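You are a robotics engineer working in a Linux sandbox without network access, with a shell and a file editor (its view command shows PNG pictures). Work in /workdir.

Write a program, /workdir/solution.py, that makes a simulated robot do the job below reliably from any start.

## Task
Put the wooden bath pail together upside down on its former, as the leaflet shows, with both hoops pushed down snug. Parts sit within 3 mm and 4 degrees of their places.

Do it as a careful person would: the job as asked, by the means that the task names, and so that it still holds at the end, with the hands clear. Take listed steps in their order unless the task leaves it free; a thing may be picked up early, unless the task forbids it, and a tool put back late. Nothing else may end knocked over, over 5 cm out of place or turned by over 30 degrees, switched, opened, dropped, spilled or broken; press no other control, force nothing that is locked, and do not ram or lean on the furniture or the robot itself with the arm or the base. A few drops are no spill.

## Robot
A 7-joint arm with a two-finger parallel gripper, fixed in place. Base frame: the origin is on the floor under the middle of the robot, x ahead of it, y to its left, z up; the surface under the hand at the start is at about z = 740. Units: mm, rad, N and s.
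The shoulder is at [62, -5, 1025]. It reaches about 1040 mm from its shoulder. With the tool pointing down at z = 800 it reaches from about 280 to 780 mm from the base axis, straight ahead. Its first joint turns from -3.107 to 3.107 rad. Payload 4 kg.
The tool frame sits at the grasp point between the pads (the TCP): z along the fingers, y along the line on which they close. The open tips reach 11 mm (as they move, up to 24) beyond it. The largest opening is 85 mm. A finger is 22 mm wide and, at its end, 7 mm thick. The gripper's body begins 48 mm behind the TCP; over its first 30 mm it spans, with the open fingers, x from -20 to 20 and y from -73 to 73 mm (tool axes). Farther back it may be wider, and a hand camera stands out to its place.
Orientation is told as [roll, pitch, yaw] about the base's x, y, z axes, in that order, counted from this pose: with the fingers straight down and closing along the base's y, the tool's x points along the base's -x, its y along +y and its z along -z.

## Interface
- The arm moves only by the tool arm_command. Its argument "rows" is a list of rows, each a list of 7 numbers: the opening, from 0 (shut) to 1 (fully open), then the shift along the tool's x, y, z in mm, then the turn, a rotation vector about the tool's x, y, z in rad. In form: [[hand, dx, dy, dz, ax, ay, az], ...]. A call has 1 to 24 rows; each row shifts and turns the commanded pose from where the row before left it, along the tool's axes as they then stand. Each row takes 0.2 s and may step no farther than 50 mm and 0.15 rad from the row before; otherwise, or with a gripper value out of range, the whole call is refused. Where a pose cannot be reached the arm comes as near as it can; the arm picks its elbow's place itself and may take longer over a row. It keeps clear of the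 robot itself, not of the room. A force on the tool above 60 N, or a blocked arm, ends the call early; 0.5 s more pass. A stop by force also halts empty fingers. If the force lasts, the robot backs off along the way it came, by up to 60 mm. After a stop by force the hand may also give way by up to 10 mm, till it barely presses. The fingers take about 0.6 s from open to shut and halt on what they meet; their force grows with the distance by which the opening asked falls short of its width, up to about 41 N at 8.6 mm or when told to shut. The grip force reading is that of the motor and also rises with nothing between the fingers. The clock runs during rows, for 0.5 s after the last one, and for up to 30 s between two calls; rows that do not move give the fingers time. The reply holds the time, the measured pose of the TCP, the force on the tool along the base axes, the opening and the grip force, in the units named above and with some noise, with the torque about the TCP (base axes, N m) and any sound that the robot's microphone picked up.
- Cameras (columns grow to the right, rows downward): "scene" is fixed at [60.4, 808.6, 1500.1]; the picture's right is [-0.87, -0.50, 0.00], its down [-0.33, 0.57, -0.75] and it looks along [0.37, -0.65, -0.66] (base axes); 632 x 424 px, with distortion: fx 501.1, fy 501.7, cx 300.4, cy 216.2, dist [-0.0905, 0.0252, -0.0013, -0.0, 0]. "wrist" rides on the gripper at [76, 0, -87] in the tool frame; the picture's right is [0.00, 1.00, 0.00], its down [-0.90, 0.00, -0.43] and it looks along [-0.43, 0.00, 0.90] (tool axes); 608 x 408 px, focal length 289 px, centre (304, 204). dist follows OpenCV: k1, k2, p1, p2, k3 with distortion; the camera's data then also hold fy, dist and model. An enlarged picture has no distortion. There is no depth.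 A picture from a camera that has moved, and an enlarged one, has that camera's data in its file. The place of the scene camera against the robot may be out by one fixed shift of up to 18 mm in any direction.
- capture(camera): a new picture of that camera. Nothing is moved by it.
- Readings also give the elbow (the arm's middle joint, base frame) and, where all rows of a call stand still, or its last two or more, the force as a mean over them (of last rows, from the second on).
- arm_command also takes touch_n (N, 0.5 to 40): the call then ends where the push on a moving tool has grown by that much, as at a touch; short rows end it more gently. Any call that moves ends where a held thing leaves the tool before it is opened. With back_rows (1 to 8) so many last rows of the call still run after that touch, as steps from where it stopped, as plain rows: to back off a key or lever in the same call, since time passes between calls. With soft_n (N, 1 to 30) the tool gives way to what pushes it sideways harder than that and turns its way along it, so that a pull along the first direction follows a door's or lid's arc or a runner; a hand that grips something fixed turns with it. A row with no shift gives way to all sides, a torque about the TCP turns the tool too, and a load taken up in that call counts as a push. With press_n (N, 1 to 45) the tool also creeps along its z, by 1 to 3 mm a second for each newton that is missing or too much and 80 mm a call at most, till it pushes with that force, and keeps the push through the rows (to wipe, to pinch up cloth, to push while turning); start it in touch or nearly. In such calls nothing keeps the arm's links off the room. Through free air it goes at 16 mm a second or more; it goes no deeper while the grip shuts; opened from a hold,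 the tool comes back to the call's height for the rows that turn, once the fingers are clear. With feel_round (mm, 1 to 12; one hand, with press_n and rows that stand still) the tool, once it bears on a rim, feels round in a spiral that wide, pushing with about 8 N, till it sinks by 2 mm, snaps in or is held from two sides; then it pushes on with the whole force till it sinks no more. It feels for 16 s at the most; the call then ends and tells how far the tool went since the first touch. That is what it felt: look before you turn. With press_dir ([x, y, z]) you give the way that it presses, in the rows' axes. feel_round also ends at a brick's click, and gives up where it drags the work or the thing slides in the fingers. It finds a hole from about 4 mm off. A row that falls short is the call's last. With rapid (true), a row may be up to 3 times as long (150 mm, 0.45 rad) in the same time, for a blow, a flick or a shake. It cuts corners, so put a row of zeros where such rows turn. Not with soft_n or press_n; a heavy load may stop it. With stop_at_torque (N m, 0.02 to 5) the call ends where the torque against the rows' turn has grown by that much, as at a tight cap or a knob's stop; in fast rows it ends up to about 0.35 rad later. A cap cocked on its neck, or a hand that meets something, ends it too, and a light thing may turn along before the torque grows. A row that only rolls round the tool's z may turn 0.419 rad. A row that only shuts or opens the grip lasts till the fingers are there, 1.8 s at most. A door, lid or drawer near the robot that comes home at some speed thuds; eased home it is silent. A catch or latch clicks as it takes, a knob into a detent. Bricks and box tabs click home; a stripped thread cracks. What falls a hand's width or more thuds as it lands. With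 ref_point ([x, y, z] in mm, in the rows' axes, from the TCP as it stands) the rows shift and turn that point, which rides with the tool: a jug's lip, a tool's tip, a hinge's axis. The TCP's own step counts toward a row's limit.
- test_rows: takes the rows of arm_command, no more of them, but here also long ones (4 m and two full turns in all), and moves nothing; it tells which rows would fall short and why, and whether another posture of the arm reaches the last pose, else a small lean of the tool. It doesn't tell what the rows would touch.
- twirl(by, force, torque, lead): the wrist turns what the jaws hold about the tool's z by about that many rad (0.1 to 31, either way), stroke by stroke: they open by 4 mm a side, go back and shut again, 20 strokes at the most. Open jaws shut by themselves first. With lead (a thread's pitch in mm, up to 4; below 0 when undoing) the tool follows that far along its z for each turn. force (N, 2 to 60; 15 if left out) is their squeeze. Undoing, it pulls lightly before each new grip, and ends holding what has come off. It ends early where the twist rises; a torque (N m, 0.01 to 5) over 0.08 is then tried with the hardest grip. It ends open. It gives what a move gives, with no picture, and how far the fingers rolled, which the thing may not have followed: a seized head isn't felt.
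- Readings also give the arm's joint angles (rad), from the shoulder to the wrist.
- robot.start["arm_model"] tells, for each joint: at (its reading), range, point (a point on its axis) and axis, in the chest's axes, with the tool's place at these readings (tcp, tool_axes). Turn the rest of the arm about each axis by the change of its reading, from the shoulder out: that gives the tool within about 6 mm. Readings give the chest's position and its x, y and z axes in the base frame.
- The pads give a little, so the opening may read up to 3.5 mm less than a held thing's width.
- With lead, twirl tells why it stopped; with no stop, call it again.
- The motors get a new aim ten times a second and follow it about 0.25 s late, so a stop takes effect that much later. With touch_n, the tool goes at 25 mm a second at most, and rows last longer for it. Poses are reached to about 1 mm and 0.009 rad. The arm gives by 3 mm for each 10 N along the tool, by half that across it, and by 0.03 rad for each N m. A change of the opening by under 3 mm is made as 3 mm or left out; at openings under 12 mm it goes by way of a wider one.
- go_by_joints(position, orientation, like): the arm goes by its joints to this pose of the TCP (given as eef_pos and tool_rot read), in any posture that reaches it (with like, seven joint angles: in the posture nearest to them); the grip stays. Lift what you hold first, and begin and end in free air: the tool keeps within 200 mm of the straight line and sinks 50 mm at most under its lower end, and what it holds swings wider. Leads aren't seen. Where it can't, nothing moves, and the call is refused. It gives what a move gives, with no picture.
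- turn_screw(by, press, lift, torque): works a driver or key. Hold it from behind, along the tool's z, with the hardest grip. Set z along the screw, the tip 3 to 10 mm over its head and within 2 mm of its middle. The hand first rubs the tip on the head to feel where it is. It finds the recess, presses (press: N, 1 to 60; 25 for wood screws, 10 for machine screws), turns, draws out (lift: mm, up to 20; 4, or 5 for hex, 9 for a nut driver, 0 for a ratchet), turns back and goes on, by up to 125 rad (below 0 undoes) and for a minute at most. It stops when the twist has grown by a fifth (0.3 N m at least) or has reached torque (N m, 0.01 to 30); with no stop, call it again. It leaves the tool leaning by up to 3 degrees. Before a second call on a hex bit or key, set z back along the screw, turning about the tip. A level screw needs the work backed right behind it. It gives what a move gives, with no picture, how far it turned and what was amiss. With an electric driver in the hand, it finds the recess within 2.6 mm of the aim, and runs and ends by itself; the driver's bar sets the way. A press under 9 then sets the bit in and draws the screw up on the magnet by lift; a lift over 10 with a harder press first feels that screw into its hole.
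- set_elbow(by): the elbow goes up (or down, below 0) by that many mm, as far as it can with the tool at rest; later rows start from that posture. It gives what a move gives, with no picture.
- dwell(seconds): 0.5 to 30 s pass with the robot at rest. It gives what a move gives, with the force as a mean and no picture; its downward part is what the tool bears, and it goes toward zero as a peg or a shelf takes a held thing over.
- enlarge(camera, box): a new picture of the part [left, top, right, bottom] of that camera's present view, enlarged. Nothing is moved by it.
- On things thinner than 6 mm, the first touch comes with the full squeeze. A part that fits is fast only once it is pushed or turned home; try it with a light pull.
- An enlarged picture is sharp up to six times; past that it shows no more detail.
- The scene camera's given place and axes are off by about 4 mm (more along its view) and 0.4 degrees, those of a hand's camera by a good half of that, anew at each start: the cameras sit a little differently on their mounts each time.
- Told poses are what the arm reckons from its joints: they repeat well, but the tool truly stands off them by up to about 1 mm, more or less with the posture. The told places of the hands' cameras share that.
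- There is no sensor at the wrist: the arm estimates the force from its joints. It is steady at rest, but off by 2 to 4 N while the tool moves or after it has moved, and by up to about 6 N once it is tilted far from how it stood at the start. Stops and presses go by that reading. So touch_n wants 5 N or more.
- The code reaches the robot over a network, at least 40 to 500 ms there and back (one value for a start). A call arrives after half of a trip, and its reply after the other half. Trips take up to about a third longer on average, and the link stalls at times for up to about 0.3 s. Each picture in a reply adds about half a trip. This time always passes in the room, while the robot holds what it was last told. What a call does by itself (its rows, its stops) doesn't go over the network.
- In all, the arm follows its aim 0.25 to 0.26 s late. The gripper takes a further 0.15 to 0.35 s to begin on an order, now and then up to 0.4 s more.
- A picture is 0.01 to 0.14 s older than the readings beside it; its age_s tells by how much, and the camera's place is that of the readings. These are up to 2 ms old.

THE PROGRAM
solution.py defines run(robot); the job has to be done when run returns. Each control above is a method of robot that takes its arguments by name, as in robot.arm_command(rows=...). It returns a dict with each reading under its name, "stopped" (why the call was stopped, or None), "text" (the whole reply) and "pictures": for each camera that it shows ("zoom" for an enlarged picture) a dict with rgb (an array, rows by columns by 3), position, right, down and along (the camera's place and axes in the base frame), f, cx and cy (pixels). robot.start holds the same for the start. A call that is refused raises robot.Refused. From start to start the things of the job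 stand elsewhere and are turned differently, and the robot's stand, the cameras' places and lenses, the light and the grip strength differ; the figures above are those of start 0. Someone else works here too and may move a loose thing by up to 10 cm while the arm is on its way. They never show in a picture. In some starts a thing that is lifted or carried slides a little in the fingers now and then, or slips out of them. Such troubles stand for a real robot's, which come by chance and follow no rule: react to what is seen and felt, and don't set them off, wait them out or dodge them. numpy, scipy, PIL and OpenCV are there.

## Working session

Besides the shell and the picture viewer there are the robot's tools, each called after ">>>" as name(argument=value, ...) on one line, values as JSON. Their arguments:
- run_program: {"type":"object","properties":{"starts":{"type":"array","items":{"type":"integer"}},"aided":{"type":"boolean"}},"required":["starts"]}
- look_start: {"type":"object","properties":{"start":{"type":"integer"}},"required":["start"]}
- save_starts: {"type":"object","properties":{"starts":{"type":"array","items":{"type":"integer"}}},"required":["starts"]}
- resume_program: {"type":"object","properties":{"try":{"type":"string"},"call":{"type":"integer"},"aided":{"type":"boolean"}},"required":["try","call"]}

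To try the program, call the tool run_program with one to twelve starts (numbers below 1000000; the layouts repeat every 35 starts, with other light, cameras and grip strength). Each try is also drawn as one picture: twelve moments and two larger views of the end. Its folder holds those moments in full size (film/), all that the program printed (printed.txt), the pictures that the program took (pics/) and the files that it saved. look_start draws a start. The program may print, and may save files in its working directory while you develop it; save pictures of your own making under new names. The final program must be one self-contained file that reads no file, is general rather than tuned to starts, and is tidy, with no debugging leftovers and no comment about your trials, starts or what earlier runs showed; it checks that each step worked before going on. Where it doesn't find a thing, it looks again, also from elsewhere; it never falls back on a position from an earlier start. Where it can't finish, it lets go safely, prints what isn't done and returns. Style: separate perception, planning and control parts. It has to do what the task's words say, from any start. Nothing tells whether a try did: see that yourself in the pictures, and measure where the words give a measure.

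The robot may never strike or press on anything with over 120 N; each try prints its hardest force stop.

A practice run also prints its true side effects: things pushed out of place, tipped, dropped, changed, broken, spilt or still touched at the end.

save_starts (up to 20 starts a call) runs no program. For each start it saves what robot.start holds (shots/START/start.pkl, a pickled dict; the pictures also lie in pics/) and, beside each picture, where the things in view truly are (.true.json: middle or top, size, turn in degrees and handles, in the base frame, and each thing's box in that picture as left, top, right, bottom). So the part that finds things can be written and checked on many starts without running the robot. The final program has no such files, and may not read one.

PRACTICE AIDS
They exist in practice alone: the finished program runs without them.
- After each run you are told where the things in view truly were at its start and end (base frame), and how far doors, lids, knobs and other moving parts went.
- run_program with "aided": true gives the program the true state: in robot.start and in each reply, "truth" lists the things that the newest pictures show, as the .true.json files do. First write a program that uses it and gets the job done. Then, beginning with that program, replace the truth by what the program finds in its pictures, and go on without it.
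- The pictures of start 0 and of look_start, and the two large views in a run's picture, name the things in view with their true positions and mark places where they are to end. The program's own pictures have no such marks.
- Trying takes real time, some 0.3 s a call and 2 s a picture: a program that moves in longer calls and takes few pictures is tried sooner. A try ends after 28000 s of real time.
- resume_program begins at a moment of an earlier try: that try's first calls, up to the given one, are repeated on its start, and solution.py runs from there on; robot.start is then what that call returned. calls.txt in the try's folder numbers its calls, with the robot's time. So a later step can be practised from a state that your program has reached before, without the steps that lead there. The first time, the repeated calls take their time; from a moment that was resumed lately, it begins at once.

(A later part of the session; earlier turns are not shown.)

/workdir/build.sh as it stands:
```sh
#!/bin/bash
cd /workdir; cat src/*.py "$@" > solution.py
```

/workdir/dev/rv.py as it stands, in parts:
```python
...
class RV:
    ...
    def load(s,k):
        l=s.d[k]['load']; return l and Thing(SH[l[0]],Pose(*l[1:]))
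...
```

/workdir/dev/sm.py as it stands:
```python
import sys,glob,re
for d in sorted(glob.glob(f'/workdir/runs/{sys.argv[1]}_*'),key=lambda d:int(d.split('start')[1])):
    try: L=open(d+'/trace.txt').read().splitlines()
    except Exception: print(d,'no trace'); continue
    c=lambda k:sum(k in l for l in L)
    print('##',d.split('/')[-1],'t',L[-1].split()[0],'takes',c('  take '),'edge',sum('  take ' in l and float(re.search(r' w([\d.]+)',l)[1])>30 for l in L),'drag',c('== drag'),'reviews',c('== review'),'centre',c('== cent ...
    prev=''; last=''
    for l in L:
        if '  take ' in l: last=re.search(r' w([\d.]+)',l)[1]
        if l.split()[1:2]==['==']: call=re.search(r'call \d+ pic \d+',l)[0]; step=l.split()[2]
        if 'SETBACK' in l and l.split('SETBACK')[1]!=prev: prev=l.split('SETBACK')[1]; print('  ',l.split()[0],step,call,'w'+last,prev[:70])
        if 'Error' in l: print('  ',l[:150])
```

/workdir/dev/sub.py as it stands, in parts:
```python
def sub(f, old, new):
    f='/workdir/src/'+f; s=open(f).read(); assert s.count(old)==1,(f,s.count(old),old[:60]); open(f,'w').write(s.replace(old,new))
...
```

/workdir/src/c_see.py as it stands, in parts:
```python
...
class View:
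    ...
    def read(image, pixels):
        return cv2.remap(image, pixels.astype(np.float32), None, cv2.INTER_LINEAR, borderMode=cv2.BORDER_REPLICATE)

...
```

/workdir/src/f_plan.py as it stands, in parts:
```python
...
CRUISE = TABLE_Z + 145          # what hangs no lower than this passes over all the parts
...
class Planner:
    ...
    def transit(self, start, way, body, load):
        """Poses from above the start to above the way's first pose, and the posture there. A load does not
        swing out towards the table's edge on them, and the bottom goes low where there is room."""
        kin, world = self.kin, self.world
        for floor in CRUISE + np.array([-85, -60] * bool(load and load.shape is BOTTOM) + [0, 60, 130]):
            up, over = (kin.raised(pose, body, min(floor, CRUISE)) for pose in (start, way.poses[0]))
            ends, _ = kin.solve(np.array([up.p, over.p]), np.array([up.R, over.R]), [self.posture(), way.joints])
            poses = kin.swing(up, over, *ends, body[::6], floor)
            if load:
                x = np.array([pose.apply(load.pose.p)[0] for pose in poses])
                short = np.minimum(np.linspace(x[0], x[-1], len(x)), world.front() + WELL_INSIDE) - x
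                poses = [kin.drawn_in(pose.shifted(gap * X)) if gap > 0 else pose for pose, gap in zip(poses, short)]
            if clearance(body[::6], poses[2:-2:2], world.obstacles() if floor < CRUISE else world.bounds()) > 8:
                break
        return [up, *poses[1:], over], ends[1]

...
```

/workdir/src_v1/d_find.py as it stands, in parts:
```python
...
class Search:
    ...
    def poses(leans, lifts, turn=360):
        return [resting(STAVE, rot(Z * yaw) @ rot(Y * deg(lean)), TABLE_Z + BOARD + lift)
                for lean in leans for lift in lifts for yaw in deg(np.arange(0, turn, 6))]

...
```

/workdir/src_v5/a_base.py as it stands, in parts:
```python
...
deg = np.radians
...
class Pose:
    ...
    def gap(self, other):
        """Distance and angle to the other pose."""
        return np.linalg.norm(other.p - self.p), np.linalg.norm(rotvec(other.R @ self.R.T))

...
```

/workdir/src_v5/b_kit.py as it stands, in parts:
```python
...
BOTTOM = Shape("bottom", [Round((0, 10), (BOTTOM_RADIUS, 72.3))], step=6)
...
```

```bash
cd /workdir && cat src/e_kin.py; sed -n '116,132p' runs/028_start198/calls.txt | cut -c1-260; cat dev/trace.py | head -60
```

```text
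# =============================================================================================
# Planning: the arm
# =============================================================================================

class Kinematics:
    """The arm's chain from the robot's own model; all methods take many postures at once."""

    def __init__(self, start):
        model = start["arm_model"]
        chest = Pose(start["chest position"], np.array(start["chest axes"]).T)
        self.at = np.array(model["at"])
        self.low, self.high = np.array(model["range"]).T
        self.points = chest.apply(model["point"])
        self.axes = unit(np.array(model["axis"]) @ chest.R.T)
        self.tool = chest @ Pose(model["tcp"], rot(rotvec(np.array(model["tool_axes"]).T)))
        self.cross = np.array([np.cross(np.eye(3), a) for a in self.axes])
        tip, turn, points, _ = self.forward(np.zeros((1, 7)))
        self.upright = turn[0]
        self.shoulder = np.array([*points[0, 0, :2], points[0, 1, 2]])
        self.upper_arm, self.forearm = np.diff(points[0, [1, 3, 5], 2])
        self.hand = tip[0, 2] - points[0, 5, 2]

    def forward(self, q):
        """Tool positions and axes, and each joint's point and axis."""
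        turn = np.tile(np.eye(3), (len(q), 1, 1))
        shift = np.zeros((len(q), 3))
        points, axes = np.empty((2, len(q), 7, 3))
        for j in range(7):
            points[:, j] = turn @ self.points[j] + shift
            axes[:, j] = turn @ self.axes[j]
            a = (q[:, j] - self.at[j])[:, None, None]
            K = self.cross[j]
            turn = turn @ (np.eye(3) + np.sin(a) * K + (1 - np.cos(a)) * (K @ K))
            shift = points[:, j] - turn @ self.points[j]
        return turn @ self.tool.p + shift, turn @ self.tool.R, points, axes

    def drawn_in(self, tool):
        """The pose, shifted level towards the robot as far as the arm's length asks."""
        wrist = tool.p - self.hand * tool.z - self.shoulder
        most = np.sqrt(max((0.99 * (self.upper_arm + self.forearm)) ** 2 - wrist[2] ** 2, 0))
        return tool.shifted(unit(wrist * [1, 1, 0]) * min(most - np.hypot(*wrist[:2]), 0))

    def raised(self, tool, body, floor):
        """The pose, raised till the body is above the floor."""
        lift = floor - tool.apply(body)[:, 2].min()
        return self.drawn_in(tool.shifted(Z * lift)) if lift > 0 else tool

    def seeds(self, p, R):
        """Elbow-up postures close to the poses, with the wrist's first joint near its middle."""
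        wrist = p - self.hand * R[:, :, 2] - self.shoulder
        a, b = self.upper_arm, self.forearm
        reach = np.clip(np.linalg.norm(wrist, axis=1), abs(a - b) + 1, a + b - 1)
        q = np.zeros((len(p), 7))
        q[:, 0] = bearing(wrist)
        q[:, 3] = np.arccos((reach ** 2 - a ** 2 - b ** 2) / (2 * a * b))
        q[:, 1] = (np.arctan2(np.hypot(wrist[:, 0], wrist[:, 1]), wrist[:, 2])
                   - np.arctan2(b * np.sin(q[:, 3]), a + b * np.cos(q[:, 3])))
        arm = Rotation.from_euler("ZY", np.column_stack([q[:, 0], q[:, 1] + q[:, 3]])).as_matrix()
        M = arm.transpose(0, 2, 1) @ R @ self.upright.T
        sign = np.where(M[:, 0, 2] < -1.5 * np.abs(M[:, 1, 2]), -1.0, 1.0)
        q[:, 4] = -np.arctan2(sign * M[:, 1, 2], sign * M[:, 0, 2])
        q[:, 5] = sign * np.arccos(np.clip(M[:, 2, 2], -1, 1))
        q[:, 6] = -np.arctan2(sign * M[:, 2, 1], -sign * M[:, 2, 0])
        return q

    def solve(self, p, R, q, rounds=8):
        """Postures near q that reach the poses, and whether they do so with room to spare."""
        room = np.array([0.2, 0.15, 0.2, 0.16, 0.2, 0.06, 0.15])
        ease = np.array([1, 1, 0.4, 1, 1, 1, 1])[:, None]
        q = np.clip(q, self.low + room, self.high - room)
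        for _ in range(rounds):
            tip, turn, points, axes = self.forward(q)
            error = np.hstack([(p - tip) / 300, rotvec(R @ turn.transpose(0, 2, 1))])
            J = np.concatenate([np.cross(axes, tip[:, None] - points) / 300, axes], 2)
            normal = J.transpose(0, 2, 1) @ (ease * J) + 3e-4 * np.eye(6)
            step = (ease * J @ np.linalg.solve(normal, error[:, :, None]))[:, :, 0]
            step /= np.maximum(1, np.abs(step).max(1, keepdims=True) / 0.4)
            q = np.clip(q + step, self.low + room, self.high - room)
        return q, np.linalg.norm(error, axis=1) < 0.003

    def follow(self, paths):
        """Postures along each of many equally long lists of poses, and which lists can be followed."""
        good = np.ones(len(paths), bool)
        track = []
        for poses in zip(*paths):
            p, R = np.array([a.p for a in poses]), np.array([a.R for a in poses])
            q, reached = self.solve(p, R, track[-1] if track else self.seeds(p, R))
            good &= reached
            track.append(q)
        return np.stack(track, 1), good

    def swing(self, start, end, joints, end_joints, body, floor):
        """Poses from start to end as the joints turn evenly, raised to keep the body above the floor."""
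        share = np.linspace(0, 1, 41)
        p, R, _, _ = self.forward(joints + share[:, None] * (end_joints - joints))
        first, last = (Pose(p[k], R[k]).inv() @ pose for k, pose in ((0, start), (-1, end)))
        poses = [Pose(*model) @ first.towards(last, s) for *model, s in zip(p, R, share)]
        lowest = np.array([pose.apply(body)[:, 2].min() for pose in poses])
        level = np.minimum(floor, np.minimum(lowest[0] + 1000 * share, lowest[-1] + 1000 * (1 - share)))
        return [self.raised(pose, body, height) for pose, height in zip(poses, level - 1e-6)]


def turning_time(joints, others):
    """About how long the arm takes from one posture to the others."""
    return (np.abs(others - joints) * [2.6, 2.6, 1.5, 2.2, 1.4, 1.8, 1.4]).max(-1)
116 305.1 s arm_command
117 309.7 s arm_command
118 311.0 s arm_command
119 312.4 s arm_command
120 314.0 s arm_command
121 315.3 s arm_command
122 316.7 s arm_command
123 318.2 s arm_command
124 319.5 s arm_command
125 320.9 s arm_command
126 325.4 s arm_command
127 329.5 s arm_command
128 336.6 s arm_command
129 338.5 s arm_command
130 342.4 s arm_command
131 344.0 s arm_command
132 345.5 s arm_command


# ---- development trace
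import pickle as _pk, time as _tm, traceback as _tb
_LOG=open('trace.txt','w'); _J=[None]; _TR=[[]]; _VIEWS=[]
np.set_printoptions(suppress=True,precision=1,linewidth=200)
def _log(*a):
    j=_J[0]; print(f"{j.arm.reading['t']:.0f}" if j else '',*a,file=_LOG,flush=True)
def _d(t):
    if t is None: return 'None'
    s=f"{t.shape.name}{t.pose.p} t{np.degrees(angle_between(t.pose.z,Z)):.1f} s{t.support:.2f}"
    if t.shape is STAVE and _J[0].world.one(FORMER) and _J[0].world.radius(t)<95: s+=f' r{_J[0].world.radius(t):.1f}'
    if t.shape is STAVE: s+=f" y{np.degrees(bearing(t.pose.x)):.0f}"+(' up' if t.pose.x[2]>0.3 else ' hollow' if t.pose.x[2]<-0.3 else '')
    key={'stave':'pail stave','thin hoop':'thin','broad hoop':'broad','bottom':'bottom','former':'former'}.get(t.shape.name)
    c=t.pose.apply([0,0,{'thin hoop':6,'broad hoop':10,'bottom':5,'former':31}.get(t.shape.name,0)])
    T=[x for x in _TR[0] if key and key in x['name']]
    if T:
        x=min(T,key=lambda x:np.linalg.norm(c-x['centre'])); s+=f" |e{c-x['centre']} t{x['tilt']} y{x['yaw']:.0f}"
    return s
class _Robot:
    def __init__(s,r): s._r=r; s.start=r.start; s.Refused=r.Refused; s.n=0
    def __getattr__(s,k):
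        f=getattr(s._r,k)
        def g(**kw):
            r=f(**kw); s.n+=1
            if r.get('truth') and r.get('pictures'): _TR[0]=r['truth']
            if r.get('stopped'): _log('  STOP',s.n,k,r['stopped'][:70],r['eef_pos'],r['contact_force'],r['grip_width'])
            if k in('set_elbow','go_by_joints'): _log('  ',k,_J[0].arm.joints.round(2).tolist(),'->',r['joint angles'])
            return r
        return g
def _wrap(cls,name,after=None,before=None):
    f=getattr(cls,name) if cls else globals()[name]
    def g(*a,**k):
        if before: before(*a,**k)
        r=f(*a,**k)
        if after: after(r,*a,**k)
        return r
    if cls: setattr(cls,name,g)
    else: globals()[name]=g
for _c,_ns in ((Job,'lay_bottom take_round set_stave_down drag centre_bottom move_stave search_staves lay_hoop push_hoop recover look_ring_over put_back'),(Watch,'survey review locate gauge overview check_boards')):
    for _n in _ns.split(): _wrap(_c,_n,before=lambda j,*a,_n=_n,**k:_log('==',_n,'call',j.hand.robot.n,'pic',len(_VIEWS),f'cpu{_tm.process_time():.0f}'))
_wrap(Watch,'survey',after=lambda r,j:[_log('  board',_d(t)) for t in j.world.things[:3]])
_wrap(Watch,'check_former',before=lambda j,v:_log('  former',(lambda f,s:f'd{(s.pose.p-f.pose.p)[:2]} s{s.support:.2f}')(j.world.one(FORMER),fit(j.world.one(FORMER),v,(1.5,1.5,*ON_TOP_ROUND[2:]),FAR[2:],j.world.but(j.world.one(FORMER))))))
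_wrap(Hand,'ease_to',after=lambda r,h,g,*a:_log('  ease',r,h.arm.pose.p-g.p,'F',h.arm.force))
_wrap(World,'put',after=lambda r,*a,**k:_log('  put',_d(r)))
_wrap(None,'find_staves',after=lambda r,*a,**k:[_log('  found',_d(t)) for t in r])
_wrap(None,'find_in_hand',after=lambda r,h,v,o:_log('  inhand',_d(r),'d',v.tool.R.T@(r.pose.p-h.pose.p),np.degrees(v.tool.R.T@rotvec(r.pose.R@h.pose.R.T))))
_wrap(Watch,'confirm',after=lambda r,j,t:_log('  confirm',_d(t.at(r@t.pose)),'d',(r@t.pose).p-t.pose.p))
_wrap(Hand,'take',before=lambda h,t,g,*a:_log('  take',f'open{g.opening} w{g.width:.1f} cost{g.way.cost:.1f} z',(100*g.way.goal.z).round(),'at',g.held.inv().p),after=lambda r,h,*a:_log('  holding',h.load.width,h.arm.width))
_wrap(Setback,'__init__',before=lambda s,m:_log('  SETBACK',m))
_print=print
def print(*a,**k):
    if 'file' in k or not str(a[0]).startswith('Setback'): _print(*a,**k)
_wrap(Hand,'picture',after=lambda v,h,p:_VIEWS.append(dict(rgb=cv2.imencode('.png',v.colour.astype(np.uint8))[1],told=(v.told.p,v.told.R),f=v.focal,c=v.centre,w=h.arm.width,truth=_TR[0],
    cam=(h.camera.told.p,h.camera.told.R,h.camera.error.p,h.camera.error.R),load=h.load and (h.load.thing.shape.name,h.load.thing.pose.p,h.load.thing.pose.R),
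    world=[(t.shape.name,t.pose.p,t.pose.R) for t in h.world.things],q=h.arm.joints)))
def run(robot):
    j=Job(_Robot(robot)); _J[0]=j
    try: j.run()
    except Exception: _log(_tb.format_exc()); print(_tb.format_exc()[-600:])
```

```bash
cd /workdir && cat > /tmp/e.py <<'E'
exec(open('/workdir/dev/sub.py').read())
sub('f_plan.py','''        swing out towards the table's edge on them, and the bottom goes low where there is room."""
        kin, world = self.kin, self.world
        for floor in CRUISE + np.array([-85, -60] * bool(load and load.shape is BOTTOM) + [0, 60, 130]):
''','''        swing out towards the table's edge on them, and the bottom goes low if there is room and little to turn."""
        kin, world = self.kin, self.world
        low = load and load.shape is BOTTOM and start.gap(way.poses[0])[1] < deg(35)
        for floor in CRUISE + np.array([-85, -60] * bool(low) + [0, 60, 130]):
''')
E
python3 /tmp/e.py; ./build.sh dev/trace.py; python3 -c "import solution"; rm -rf src_v6; cp -r src src_v6
```

```text
(no output)
```

>>> run_program(starts=[213,215,219,220,230,231,235,236,239,243,214,161], aided=true)

```text
start 213: the program ran to its end; ended at 1047 s after 540 calls; force stops 0; side effects: none; picture: runs/029_start213/film.png
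truly, at the start (base frame, mm): pail former middle [552.0, 113.0, 789.0], turned 82.0 degrees; pail bottom middle [472.0, -145.0, 791.0], turned -89.0 degrees; pail stave middle [419.0, 536.0, 796.0], turned 180.0 degrees; pail stave middle [419.0, 473.0, 796.0], turned 180.0 degrees; pail stave middle [419.0, 410.0, 796.0], turned 180.0 degrees; pail stave middle [419.0, 347.0, 796.0], turned 180.0 degrees; pail stave middle [419.0, 284.0, 796.0], turned 180.0 degrees; pail stave middle [561.0, 562.0, 752.0], turned -39.0 degrees; pail stave middle [479.0, 473.0, 796.0], turned 180.0 degrees; pail stave middle [556.0, 484.0, 758.0], turned -103.0 degrees; pail stave middle [479.0, 347.0, 796.0], turned 180.0 degrees; pail stave middle [479.0, 284.0, 796.0], turned 180.0 degrees; thin copper hoop middle [621.0, 370.0, 752.0], turned -90.0 degrees; broad copper hoop middle [657.0, -160.0, 756.0], turned 7.0 degrees; stave rack middle [555.0, 410.0, 758.0], turned -90.0 degrees
truly, at the end (base frame, mm): pail former middle [552.0, 113.0, 789.0], turned 82.0 degrees; pail bottom middle [552.0, 113.0, 843.0], turned -80.0 degrees; pail stave middle [507.0, 177.0, 808.0], turned 125.0 degrees; pail stave middle [553.0, 191.0, 808.0], turned 89.0 degrees; pail stave middle [627.0, 136.0, 808.0], turned 17.0 degrees; pail stave middle [626.0, 87.0, 808.0], turned -19.0 degrees; pail stave middle [597.0, 49.0, 808.0], turned -55.0 degrees; pail stave middle [505.0, 50.0, 808.0], turned -127.0 degrees; pail stave middle [599.0, 176.0, 808.0], turned 53.0 degrees; pail stave middle [477.0, 90.0, 808.0], turned -163.0 degrees; pail stave middle [478.0, 139.0, 808.0], turned 161.0 degrees; pail stave middle [551.0, 34.0, 808.0], turned -91.0 degrees; thin copper hoop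 middle [552.0, 113.0, 782.0], turned -50.0 degrees; broad copper hoop middle [552.0, 113.0, 831.0], turned 47.0 degrees; hoop board middle [558.0, -189.0, 763.0], turned -89.0 degrees; stave rack middle [555.0, 410.0, 758.0], turned -90.0 degrees
The pail is together.
t 1047 calls 540 pics 158 cpu 67

start 215: the program ran to its end; ended at 1088 s after 574 calls; force stops 0; side effects: none; picture: runs/029_start215/film.png
truly, at the start (base frame, mm): pail former middle [566.0, -4.0, 789.0], turned -91.0 degrees; pail bottom middle [485.0, -218.0, 791.0], turned -91.0 degrees; pail stave middle [419.0, 436.0, 796.0], turned -180.0 degrees; pail stave middle [419.0, 373.0, 796.0], turned -180.0 degrees; pail stave middle [419.0, 310.0, 796.0], turned -180.0 degrees; pail stave middle [419.0, 247.0, 796.0], turned -180.0 degrees; pail stave middle [419.0, 184.0, 796.0], turned -180.0 degrees; pail stave middle [564.0, 434.0, 762.0], turned 114.0 degrees; pail stave middle [479.0, 373.0, 796.0], turned -180.0 degrees; pail stave middle [479.0, 310.0, 796.0], turned -180.0 degrees; pail stave middle [544.0, 402.0, 752.0], turned -119.0 degrees; pail stave middle [582.0, 187.0, 763.0], turned -112.0 degrees; thin copper hoop middle [621.0, 270.0, 752.0], turned -90.0 degrees; broad copper hoop middle [662.0, -364.0, 756.0], turned 16.0 degrees; stave rack middle [555.0, 310.0, 758.0], turned -90.0 degrees
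truly, at the end (base frame, mm): pail former middle [566.0, -4.0, 789.0], turned -91.0 degrees; pail bottom middle [566.0, -4.0, 843.0], turned -91.0 degrees; pail stave middle [520.0, 60.0, 808.0], turned 125.0 degrees; pail stave middle [566.0, 75.0, 808.0], turned 90.0 degrees; pail stave middle [641.0, 20.0, 808.0], turned 18.0 degrees; pail stave middle [612.0, -68.0, 808.0], turned -54.0 degrees; pail stave middle [565.0, -83.0, 808.0], turned -90.0 degrees; pail stave middle [491.0, -27.0, 808.0], turned -163.0 degrees; pail stave middle [612.0, 60.0, 808.0], turned 54.0 degrees; pail stave middle [641.0, -28.0, 808.0], turned -18.0 degrees; pail stave middle [519.0, -67.0, 808.0], turned -127.0 degrees; pail stave middle [491.0, 21.0, 808.0], turned 162.0 degrees; thin copper hoop middle [566.0, -4.0, 783.0], turned -81.0 degrees; broad copper hoop middle [566.0, -4.0, 833.0], turned 115.0 degrees; stave rack middle [555.0, 310.0, 758.0], turned -90.0 degrees; hoop board middle [570.0, -265.0, 763.0], turned -91.0 degrees
The pail is together.
t 1088 calls 574 pics 170 cpu 80

start 219: the program ran to its end; ended at 1016 s after 559 calls; force stops 0; side effects: none; picture: runs/029_start219/film.png
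truly, at the start (base frame, mm): pail former middle [460.0, -41.0, 789.0], turned 101.0 degrees; pail bottom middle [434.0, -299.0, 791.0], turned -88.0 degrees; pail stave middle [347.0, 391.0, 796.0], turned -176.0 degrees; pail stave middle [506.0, 310.0, 760.0], turned 154.0 degrees; pail stave middle [358.0, 228.0, 796.0], turned -178.0 degrees; pail stave middle [500.0, 405.0, 752.0], turned 114.0 degrees; pail stave middle [365.0, 140.0, 796.0], turned -176.0 degrees; pail stave middle [407.0, 395.0, 796.0], turned -176.0 degrees; pail stave middle [412.0, 333.0, 796.0], turned -176.0 degrees; pail stave middle [416.0, 270.0, 796.0], turned -176.0 degrees; pail stave middle [479.0, 203.0, 752.0], turned -94.0 degrees; pail stave middle [425.0, 144.0, 796.0], turned -176.0 degrees; thin copper hoop middle [606.0, 259.0, 752.0], turned 8.0 degrees; broad copper hoop middle [584.0, -316.0, 756.0], turned -103.0 degrees; stave rack middle [492.0, 275.0, 758.0], turned -86.0 degrees
truly, at the end (base frame, mm): pail former middle [460.0, -41.0, 789.0], turned 101.0 degrees; pail bottom middle [460.0, -41.0, 843.0], turned -67.0 degrees; pail stave middle [414.0, 23.0, 808.0], turned 125.0 degrees; pail stave middle [385.0, -64.0, 808.0], turned -163.0 degrees; pail stave middle [506.0, -105.0, 808.0], turned -55.0 degrees; pail stave middle [535.0, -66.0, 808.0], turned -18.0 degrees; pail stave middle [413.0, -104.0, 808.0], turned -127.0 degrees; pail stave middle [460.0, 38.0, 808.0], turned 90.0 degrees; pail stave middle [506.0, 23.0, 808.0], turned 54.0 degrees; pail stave middle [535.0, -17.0, 808.0], turned 17.0 degrees; pail stave middle [385.0, -16.0, 808.0], turned 162.0 degrees; pail stave middle [459.0, -120.0, 808.0], turned -90.0 degrees; thin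 copper hoop middle [460.0, -41.0, 783.0], turned -82.0 degrees; broad copper hoop middle [460.0, -41.0, 832.0], turned -23.0 degrees; stave rack middle [494.0, 275.0, 758.0], turned -86.0 degrees; hoop board middle [520.0, -341.0, 763.0], turned -88.0 degrees
The pail is together.
t 1016 calls 559 pics 158 cpu 84

start 220: the program ran to its end; ended at 1025 s after 482 calls; force stops 0; side effects: none; picture: runs/029_start220/film.png
truly, at the start (base frame, mm): pail former middle [606.0, -49.0, 789.0], turned -93.0 degrees; pail bottom middle [536.0, -319.0, 791.0], turned -89.0 degrees; pail stave middle [471.0, 415.0, 796.0], turned 178.0 degrees; pail stave middle [468.0, 352.0, 796.0], turned 178.0 degrees; pail stave middle [466.0, 289.0, 796.0], turned 178.0 degrees; pail stave middle [463.0, 226.0, 796.0], turned 178.0 degrees; pail stave middle [650.0, 165.0, 753.0], turned -179.0 degrees; pail stave middle [531.0, 412.0, 796.0], turned 178.0 degrees; pail stave middle [528.0, 349.0, 796.0], turned 178.0 degrees; pail stave middle [526.0, 286.0, 796.0], turned 178.0 degrees; pail stave middle [523.0, 223.0, 796.0], turned 178.0 degrees; pail stave middle [610.0, 105.0, 754.0], turned -124.0 degrees; thin copper hoop middle [682.0, 342.0, 752.0], turned 170.0 degrees; broad copper hoop middle [725.0, -391.0, 756.0], turned -166.0 degrees; stave rack middle [602.0, 283.0, 758.0], turned -92.0 degrees
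truly, at the end (base frame, mm): pail former middle [606.0, -49.0, 789.0], turned -93.0 degrees; pail bottom middle [606.0, -49.0, 843.0], turned -68.0 degrees; pail stave middle [531.0, -24.0, 809.0], turned 162.0 degrees; pail stave middle [606.0, 30.0, 808.0], turned 90.0 degrees; pail stave middle [681.0, -24.0, 808.0], turned 18.0 degrees; pail stave middle [653.0, -112.0, 808.0], turned -54.0 degrees; pail stave middle [560.0, -112.0, 808.0], turned -126.0 degrees; pail stave middle [560.0, 15.0, 808.0], turned 126.0 degrees; pail stave middle [652.0, 15.0, 808.0], turned 54.0 degrees; pail stave middle [681.0, -73.0, 808.0], turned -18.0 degrees; pail stave middle [606.0, -127.0, 808.0], turned -90.0 degrees; pail stave middle [531.0, -73.0, 808.0], turned -162.0 degrees; thin copper hoop middle [606.0, -49.0, 784.0], turned -169.0 degrees; broad copper hoop middle [606.0, -49.0, 831.0], turned -57.0 degrees; hoop board middle [621.0, -362.0, 763.0], turned -89.0 degrees
The pail is together.
t 1025 calls 482 pics 133 cpu 54

start 230: the program ran to its end; ended at 866 s after 481 calls; force stops 0; side effects: none; picture: runs/029_start230/film.png
truly, at the start (base frame, mm): pail former middle [613.0, 62.0, 789.0], turned -81.0 degrees; pail bottom middle [544.0, -229.0, 791.0], turned -84.0 degrees; pail stave middle [612.0, 440.0, 752.0], turned 90.0 degrees; pail stave middle [493.0, 426.0, 796.0], turned 179.0 degrees; pail stave middle [492.0, 363.0, 796.0], turned 179.0 degrees; pail stave middle [491.0, 300.0, 796.0], turned 179.0 degrees; pail stave middle [434.0, 139.0, 746.0], turned 88.0 degrees; pail stave middle [590.0, 529.0, 768.0], turned 23.0 degrees; pail stave middle [553.0, 425.0, 796.0], turned 179.0 degrees; pail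 stave middle [552.0, 362.0, 796.0], turned 179.0 degrees; pail stave middle [551.0, 299.0, 796.0], turned 179.0 degrees; pail stave middle [551.0, 236.0, 796.0], turned 179.0 degrees; thin copper hoop middle [694.0, 320.0, 752.0], turned -91.0 degrees; broad copper hoop middle [696.0, -249.0, 756.0], turned 171.0 degrees
truly, at the end (base frame, mm): pail former middle [612.0, 62.0, 789.0], turned -81.0 degrees; pail bottom middle [612.0, 62.0, 843.0], turned -64.0 degrees; pail stave middle [566.0, -1.0, 808.0], turned -126.0 degrees; pail stave middle [567.0, 127.0, 808.0], turned 125.0 degrees; pail stave middle [659.0, 125.0, 808.0], turned 53.0 degrees; pail stave middle [687.0, 37.0, 808.0], turned -19.0 degrees; pail stave middle [537.0, 38.0, 808.0], turned -162.0 degrees; pail stave middle [538.0, 87.0, 808.0], turned 162.0 degrees; pail stave middle [614.0, 141.0, 808.0], turned 89.0 degrees; pail stave middle [687.0, 86.0, 808.0], turned 17.0 degrees; pail stave middle [658.0, -2.0, 808.0], turned -55.0 degrees; pail stave middle [612.0, -16.0, 808.0], turned -90.0 degrees; thin copper hoop middle [612.0, 62.0, 783.0], turned -62.0 degrees; broad copper hoop middle [612.0, 62.0, 832.0], turned -128.0 degrees; stave rack middle [628.0, 361.0, 758.0], turned -91.0 degrees; hoop board middle [633.0, -265.0, 763.0], turned -84.0 degrees
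The pail is together.
t 866 calls 481 pics 139 cpu 66

start 231: the program ran to its end; ended at 1681 s after 781 calls; force stops 0; side effects: none; picture: runs/029_start231/film.png
truly, at the start (base frame, mm): pail former middle [624.0, -40.0, 789.0], turned -94.0 degrees; pail bottom middle [508.0, -278.0, 791.0], turned -90.0 degrees; pail stave middle [474.0, 385.0, 796.0], turned -177.0 degrees; pail stave middle [478.0, 322.0, 796.0], turned -177.0 degrees; pail stave middle [482.0, 259.0, 796.0], turned -177.0 degrees; pail stave middle [485.0, 196.0, 796.0], turned -177.0 degrees; pail stave middle [441.0, 90.0, 756.0], turned -92.0 degrees; pail stave middle [534.0, 388.0, 796.0], turned -177.0 degrees; pail stave middle [613.0, 372.0, 752.0], turned 81.0 degrees; pail stave middle [541.0, 263.0, 796.0], turned -177.0 degrees; pail stave middle [545.0, 200.0, 796.0], turned -177.0 degrees; pail stave middle [548.0, 137.0, 796.0], turned -177.0 degrees; thin copper hoop middle [686.0, 231.0, 752.0], turned -87.0 degrees; broad copper hoop middle [704.0, -305.0, 756.0], turned 89.0 degrees; stave rack middle [617.0, 267.0, 758.0], turned -87.0 degrees
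truly, at the end (base frame, mm): pail former middle [624.0, -40.0, 789.0], turned -94.0 degrees; pail bottom middle [624.0, -40.0, 843.0], turned -70.0 degrees; pail stave middle [624.0, 39.0, 808.0], turned 90.0 degrees; pail stave middle [578.0, 24.0, 808.0], turned 126.0 degrees; pail stave middle [699.0, -15.0, 808.0], turned 18.0 degrees; pail stave middle [670.0, -103.0, 808.0], turned -54.0 degrees; pail stave middle [549.0, -16.0, 808.0], turned 162.0 degrees; pail stave middle [670.0, 24.0, 808.0], turned 55.0 degrees; pail stave middle [578.0, -104.0, 808.0], turned -125.0 degrees; pail stave middle [699.0, -64.0, 808.0], turned -18.0 degrees; pail stave middle [624.0, -118.0, 808.0], turned -90.0 degrees; pail stave middle [549.0, -64.0, 808.0], turned -162.0 degrees; thin copper hoop middle [624.0, -40.0, 782.0], turned -86.0 degrees; broad copper hoop middle [624.0, -40.0, 830.0], turned 169.0 degrees; hoop board middle [593.0, -323.0, 763.0], turned -90.0 degrees; stave rack middle [617.0, 267.0, 758.0], turned -87.0 degrees
The pail is together.
t 1681 calls 781 pics 233 cpu 148

start 235: the program ran to its end; ended at 947 s after 474 calls; force stops 0; side effects: none; picture: runs/029_start235/film.png
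truly, at the start (base frame, mm): pail former middle [573.0, 57.0, 789.0], turned -90.0 degrees; pail bottom middle [512.0, -176.0, 791.0], turned -106.0 degrees; pail stave middle [439.0, 514.0, 790.0], turned 8.0 degrees; pail stave middle [434.0, 426.0, 796.0], turned -178.0 degrees; pail stave middle [436.0, 363.0, 796.0], turned -178.0 degrees; pail stave middle [438.0, 300.0, 796.0], turned -178.0 degrees; pail stave middle [440.0, 237.0, 796.0], turned -178.0 degrees; pail stave middle [567.0, 513.0, 752.0], turned -98.0 degrees; pail stave middle [494.0, 428.0, 796.0], turned -178.0 degrees; pail stave middle [496.0, 365.0, 796.0], turned -178.0 degrees; pail stave middle [498.0, 302.0, 796.0], turned -178.0 degrees; pail stave middle [500.0, 239.0, 796.0], turned -178.0 degrees; thin copper hoop middle [674.0, 316.0, 752.0], turned 23.0 degrees; broad copper hoop middle [655.0, -225.0, 756.0], turned 96.0 degrees; hoop board middle [582.0, -243.0, 763.0], turned -106.0 degrees
truly, at the end (base frame, mm): pail former middle [573.0, 57.0, 789.0], turned -90.0 degrees; pail bottom middle [572.0, 57.0, 843.0], turned -96.0 degrees; pail stave middle [498.0, 33.0, 808.0], turned -162.0 degrees; pail stave middle [498.0, 81.0, 808.0], turned 162.0 degrees; pail stave middle [573.0, 136.0, 808.0], turned 90.0 degrees; pail stave middle [648.0, 81.0, 808.0], turned 18.0 degrees; pail stave middle [619.0, -7.0, 808.0], turned -54.0 degrees; pail stave middle [527.0, -7.0, 808.0], turned -126.0 degrees; pail stave middle [527.0, 121.0, 808.0], turned 126.0 degrees; pail stave middle [619.0, 121.0, 808.0], turned 54.0 degrees; pail stave middle [648.0, 33.0, 808.0], turned -18.0 degrees; pail stave middle [573.0, -22.0, 808.0], turned -90.0 degrees; thin copper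 hoop middle [573.0, 57.0, 784.0], turned 61.0 degrees; broad copper hoop middle [573.0, 57.0, 832.0], turned 97.0 degrees; stave rack middle [572.0, 367.0, 758.0], turned -88.0 degrees; bath pail leaflet middle [941.0, 101.0, 873.0], turned -81.0 degrees
The pail is together.
t 947 calls 474 pics 132 cpu 57

start 236: the program ran to its end; ended at 1132 s after 564 calls; force stops 0; side effects: none; picture: runs/029_start236/film.png
truly, at the start (base frame, mm): pail former middle [618.0, 117.0, 789.0], turned -91.0 degrees; pail bottom middle [510.0, -125.0, 791.0], turned -89.0 degrees; pail stave middle [577.0, 559.0, 752.0], turned -70.0 degrees; pail stave middle [503.0, 499.0, 794.0], turned 176.0 degrees; pail stave middle [463.0, 407.0, 796.0], turned 179.0 degrees; pail stave middle [462.0, 344.0, 796.0], turned 179.0 degrees; pail stave middle [651.0, 485.0, 752.0], turned -162.0 degrees; pail stave middle [527.0, 532.0, 796.0], turned 179.0 degrees; pail stave middle [525.0, 469.0, 796.0], turned 179.0 degrees; pail stave middle [523.0, 406.0, 796.0], turned 179.0 degrees; pail stave middle [522.0, 343.0, 796.0], turned 179.0 degrees; pail stave middle [521.0, 280.0, 796.0], turned 179.0 degrees; thin copper hoop middle [664.0, 364.0, 752.0], turned -91.0 degrees; broad copper hoop middle [697.0, -140.0, 756.0], turned -167.0 degrees; stave rack middle [599.0, 405.0, 758.0], turned -91.0 degrees
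truly, at the end (base frame, mm): pail former middle [618.0, 117.0, 789.0], turned -91.0 degrees; pail bottom middle [618.0, 117.0, 843.0], turned -79.0 degrees; pail stave middle [573.0, 182.0, 808.0], turned 125.0 degrees; pail stave middle [542.0, 95.0, 808.0], turned -163.0 degrees; pail stave middle [666.0, 180.0, 808.0], turned 53.0 degrees; pail stave middle [692.0, 91.0, 808.0], turned -19.0 degrees; pail stave middle [619.0, 196.0, 808.0], turned 89.0 degrees; pail stave middle [570.0, 55.0, 808.0], turned -128.0 degrees; pail stave middle [543.0, 144.0, 808.0], turned 161.0 degrees; pail stave middle [693.0, 140.0, 808.0], turned 17.0 degrees; pail stave middle [663.0, 53.0, 808.0], turned -55.0 degrees; pail stave middle [616.0, 39.0, 808.0], turned -91.0 degrees; thin copper hoop middle [618.0, 117.0, 784.0], turned -102.0 degrees; broad copper hoop middle [618.0, 117.0, 833.0], turned -109.0 degrees; stave rack middle [600.0, 404.0, 758.0], turned -91.0 degrees; hoop board middle [596.0, -168.0, 763.0], turned -89.0 degrees
The pail is together.
t 1132 calls 564 pics 159 cpu 65

start 239: the program ran to its end; ended at 1160 s after 603 calls; force stops 0; side effects: none; picture: runs/029_start239/film.png
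truly, at the start (base frame, mm): pail former middle [570.0, 165.0, 789.0], turned -90.0 degrees; pail bottom middle [457.0, -103.0, 791.0], turned -94.0 degrees; pail stave middle [524.0, 613.0, 752.0], turned -79.0 degrees; pail stave middle [405.0, 535.0, 796.0], turned -179.0 degrees; pail stave middle [406.0, 472.0, 796.0], turned -179.0 degrees; pail stave middle [611.0, 410.0, 762.0], turned 35.0 degrees; pail stave middle [408.0, 346.0, 796.0], turned -179.0 degrees; pail stave middle [464.0, 599.0, 796.0], turned -179.0 degrees; pail stave middle [527.0, 525.0, 757.0], turned 62.0 degrees; pail stave middle [466.0, 473.0, 796.0], turned -179.0 degrees; pail stave middle [467.0, 410.0, 796.0], turned -179.0 degrees; pail stave middle [513.0, 345.0, 752.0], turned 85.0 degrees; thin copper hoop middle [676.0, 439.0, 752.0], turned 90.0 degrees; broad copper hoop middle [681.0, -131.0, 756.0], turned 97.0 degrees; stave rack middle [542.0, 474.0, 758.0], turned -89.0 degrees
truly, at the end (base frame, mm): pail former middle [570.0, 165.0, 789.0], turned -90.0 degrees; pail bottom middle [570.0, 165.0, 843.0], turned -84.0 degrees; pail stave middle [495.0, 141.0, 808.0], turned -162.0 degrees; pail stave middle [617.0, 228.0, 808.0], turned 53.0 degrees; pail stave middle [645.0, 188.0, 808.0], turned 17.0 degrees; pail stave middle [525.0, 230.0, 808.0], turned 125.0 degrees; pail stave middle [569.0, 86.0, 808.0], turned -90.0 degrees; pail stave middle [572.0, 244.0, 808.0], turned 89.0 degrees; pail stave middle [495.0, 190.0, 808.0], turned 161.0 degrees; pail stave middle [645.0, 140.0, 808.0], turned -19.0 degrees; pail stave middle [616.0, 101.0, 808.0], turned -55.0 degrees; pail stave middle [523.0, 102.0, 808.0], turned -127.0 degrees; thin copper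 hoop middle [570.0, 165.0, 784.0], turned 30.0 degrees; broad copper hoop middle [570.0, 165.0, 832.0], turned 127.0 degrees; hoop board middle [539.0, -153.0, 763.0], turned -94.0 degrees; stave rack middle [544.0, 475.0, 758.0], turned -90.0 degrees
The pail is together.
t 1160 calls 603 pics 168 cpu 93

start 243: the program ran to its end; ended at 1613 s after 767 calls; force stops 0; side effects: none; picture: runs/029_start243/film.png
truly, at the start (base frame, mm): pail former middle [480.0, 3.0, 789.0], turned -95.0 degrees; pail bottom middle [408.0, -234.0, 791.0], turned -91.0 degrees; pail stave middle [383.0, 444.0, 796.0], turned -178.0 degrees; pail stave middle [385.0, 382.0, 796.0], turned -178.0 degrees; pail stave middle [387.0, 319.0, 796.0], turned -178.0 degrees; pail stave middle [389.0, 256.0, 796.0], turned -178.0 degrees; pail stave middle [587.0, 417.0, 752.0], turned 152.0 degrees; pail stave middle [512.0, 348.0, 761.0], turned 134.0 degrees; pail stave middle [517.0, 394.0, 766.0], turned 105.0 degrees; pail stave middle [447.0, 321.0, 796.0], turned -178.0 degrees; pail stave middle [449.0, 258.0, 796.0], turned -178.0 degrees; pail stave middle [451.0, 195.0, 796.0], turned -178.0 degrees; thin copper hoop middle [590.0, 285.0, 752.0], turned -88.0 degrees; broad copper hoop middle [628.0, -306.0, 756.0], turned -80.0 degrees; stave rack middle [523.0, 323.0, 758.0], turned -88.0 degrees
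truly, at the end (base frame, mm): pail former middle [480.0, 3.0, 789.0], turned -95.0 degrees; pail bottom middle [480.0, 3.0, 843.0], turned -81.0 degrees; pail stave middle [481.0, 82.0, 808.0], turned 89.0 degrees; pail stave middle [527.0, 66.0, 809.0], turned 54.0 degrees; pail stave middle [406.0, 28.0, 808.0], turned 161.0 degrees; pail stave middle [555.0, -22.0, 808.0], turned -18.0 degrees; pail stave middle [433.0, -60.0, 808.0], turned -126.0 degrees; pail stave middle [405.0, -20.0, 808.0], turned -163.0 degrees; pail stave middle [435.0, 67.0, 808.0], turned 125.0 degrees; pail stave middle [555.0, 26.0, 808.0], turned 17.0 degrees; pail stave middle [526.0, -61.0, 808.0], turned -55.0 degrees; pail stave middle [479.0, -76.0, 808.0], turned -91.0 degrees; thin copper hoop middle [480.0, 3.0, 782.0], turned -98.0 degrees; broad copper hoop middle [480.0, 3.0, 830.0], turned -71.0 degrees; hoop board middle [492.0, -280.0, 763.0], turned -91.0 degrees
The pail is together.
t 1613 calls 767 pics 231 cpu 143

start 214: the program ran to its end; ended at 1048 s after 521 calls; force stops 0; side effects: none; picture: runs/029_start214/film.png
truly, at the start (base frame, mm): pail former middle [614.0, 114.0, 789.0], turned -97.0 degrees; pail bottom middle [531.0, -140.0, 791.0], turned -90.0 degrees; pail stave middle [473.0, 550.0, 796.0], turned 178.0 degrees; pail stave middle [471.0, 487.0, 796.0], turned 178.0 degrees; pail stave middle [469.0, 424.0, 796.0], turned 178.0 degrees; pail stave middle [467.0, 361.0, 796.0], turned 178.0 degrees; pail stave middle [465.0, 298.0, 796.0], turned 178.0 degrees; pail stave middle [533.0, 548.0, 796.0], turned 178.0 degrees; pail stave middle [606.0, 517.0, 752.0], turned -110.0 degrees; pail stave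 middle [529.0, 422.0, 796.0], turned 178.0 degrees; pail stave middle [527.0, 359.0, 796.0], turned 178.0 degrees; pail stave middle [525.0, 296.0, 796.0], turned 178.0 degrees; thin copper hoop middle [670.0, 378.0, 752.0], turned -92.0 degrees; broad copper hoop middle [718.0, -208.0, 756.0], turned 126.0 degrees; hoop board middle [615.0, -185.0, 763.0], turned -90.0 degrees
truly, at the end (base frame, mm): pail former middle [614.0, 114.0, 789.0], turned -97.0 degrees; pail bottom middle [614.0, 114.0, 843.0], turned -71.0 degrees; pail stave middle [539.0, 90.0, 808.0], turned -163.0 degrees; pail stave middle [569.0, 178.0, 808.0], turned 125.0 degrees; pail stave middle [615.0, 192.0, 808.0], turned 90.0 degrees; pail stave middle [689.0, 137.0, 808.0], turned 17.0 degrees; pail stave middle [660.0, 50.0, 808.0], turned -55.0 degrees; pail stave middle [540.0, 139.0, 808.0], turned 161.0 degrees; pail stave middle [567.0, 51.0, 808.0], turned -127.0 degrees; pail stave middle [661.0, 177.0, 808.0], turned 53.0 degrees; pail stave middle [689.0, 88.0, 808.0], turned -19.0 degrees; pail stave middle [613.0, 35.0, 808.0], turned -90.0 degrees; thin copper hoop middle [614.0, 114.0, 780.0], turned -52.0 degrees; broad copper hoop middle [614.0, 114.0, 829.0], turned -154.0 degrees; hoop board middle [615.0, -185.0, 763.0], turned -90.0 degrees; stave rack middle [605.0, 420.0, 758.0], turned -92.0 degrees
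The pail is together.
t 1048 calls 521 pics 159 cpu 76

start 161: the program ran to its end; ended at 1042 s after 561 calls; force stops 0; side effects: none; picture: runs/029_start161/film.png
truly, at the start (base frame, mm): pail former middle [624.0, -40.0, 789.0], turned -94.0 degrees; pail bottom middle [508.0, -278.0, 791.0], turned -90.0 degrees; pail stave middle [474.0, 385.0, 796.0], turned -177.0 degrees; pail stave middle [478.0, 322.0, 796.0], turned -177.0 degrees; pail stave middle [482.0, 259.0, 796.0], turned -177.0 degrees; pail stave middle [485.0, 196.0, 796.0], turned -177.0 degrees; pail stave middle [441.0, 90.0, 756.0], turned -92.0 degrees; pail stave middle [534.0, 388.0, 796.0], turned -177.0 degrees; pail stave middle [613.0, 372.0, 752.0], turned 81.0 degrees; pail stave middle [541.0, 262.0, 796.0], turned -177.0 degrees; pail stave middle [545.0, 200.0, 796.0], turned -177.0 degrees; pail stave middle [549.0, 137.0, 796.0], turned -177.0 degrees; thin copper hoop middle [686.0, 230.0, 752.0], turned -87.0 degrees; broad copper hoop middle [704.0, -305.0, 756.0], turned 89.0 degrees; stave rack middle [617.0, 267.0, 758.0], turned -87.0 degrees
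truly, at the end (base frame, mm): pail former middle [624.0, -40.0, 789.0], turned -94.0 degrees; pail bottom middle [624.0, -40.0, 843.0], turned -70.0 degrees; pail stave middle [549.0, -16.0, 808.0], turned 162.0 degrees; pail stave middle [624.0, 39.0, 808.0], turned 90.0 degrees; pail stave middle [670.0, 24.0, 808.0], turned 54.0 degrees; pail stave middle [699.0, -64.0, 808.0], turned -18.0 degrees; pail stave middle [549.0, -65.0, 808.0], turned -162.0 degrees; pail stave middle [578.0, 23.0, 808.0], turned 126.0 degrees; pail stave middle [578.0, -104.0, 808.0], turned -126.0 degrees; pail stave middle [699.0, -15.0, 808.0], turned 18.0 degrees; pail stave middle [670.0, -103.0, 809.0], turned -54.0 degrees; pail stave middle [624.0, -118.0, 808.0], turned -90.0 degrees; thin copper hoop middle [624.0, -40.0, 782.0], turned -145.0 degrees; broad copper hoop middle [624.0, -40.0, 830.0], turned 160.0 degrees; hoop board middle [593.0, -323.0, 763.0], turned -90.0 degrees; stave rack middle [618.0, 267.0, 758.0], turned -87.0 degrees
The pail is together.
t 1042 calls 561 pics 168 cpu 82
```

```bash
cd /workdir; python3 dev/sm.py 029
```

```text
## 029_start161 t 1039 takes 19 edge 5 drag 0 reviews 12 centre 1 joints 0
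   581 set_stave_down call 321 pic 94 w52.0  the stave slipped out of the fingers
   808 locate call 429 pic 128 w3.5  the thin hoop slipped out of the fingers
## 029_start213 t 1044 takes 18 edge 3 drag 1 reviews 12 centre 1 joints 0
   253 set_stave_down call 122 pic 40 w9.3  the stave slipped out of the fingers
## 029_start214 t 1045 takes 16 edge 3 drag 0 reviews 7 centre 3 joints 1
   700 move_stave call 348 pic 110 w52.0  the stave slipped out of the fingers
## 029_start215 t 1085 takes 18 edge 4 drag 0 reviews 10 centre 1 joints 0
   845 locate call 438 pic 130 w3.5  the thin hoop slipped out of the fingers
## 029_start219 t 1014 takes 19 edge 5 drag 0 reviews 13 centre 2 joints 0
   205 set_stave_down call 105 pic 36 w9.3  the stave slipped out of the fingers
## 029_start220 t 1022 takes 17 edge 4 drag 0 reviews 9 centre 1 joints 0
## 029_start230 t 864 takes 16 edge 2 drag 0 reviews 9 centre 1 joints 0
## 029_start231 t 1678 takes 28 edge 13 drag 0 reviews 27 centre 1 joints 0
   171 set_stave_down call 74 pic 27 w9.3  the stave slipped out of the fingers
## 029_start235 t 944 takes 16 edge 3 drag 0 reviews 8 centre 1 joints 1
## 029_start236 t 1129 takes 20 edge 7 drag 0 reviews 14 centre 1 joints 0
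## 029_start239 t 1156 takes 21 edge 8 drag 1 reviews 16 centre 1 joints 0
## 029_start243 t 1610 takes 23 edge 6 drag 0 reviews 26 centre 1 joints 0
   324 set_stave_down call 148 pic 48 w9.3  the stave has not gone down into the groove
   442 set_stave_down call 220 pic 71 w9.3  the stave slipped out of the fingers
   1178 set_stave_down call 548 pic 170 w9.3  the stave has not gone down into the groove
   1195 set_stave_down call 559 pic 173 w9.3  something is in the way
   1221 put_back call 577 pic 175 w9.3  the stave slipped out of the fingers
```

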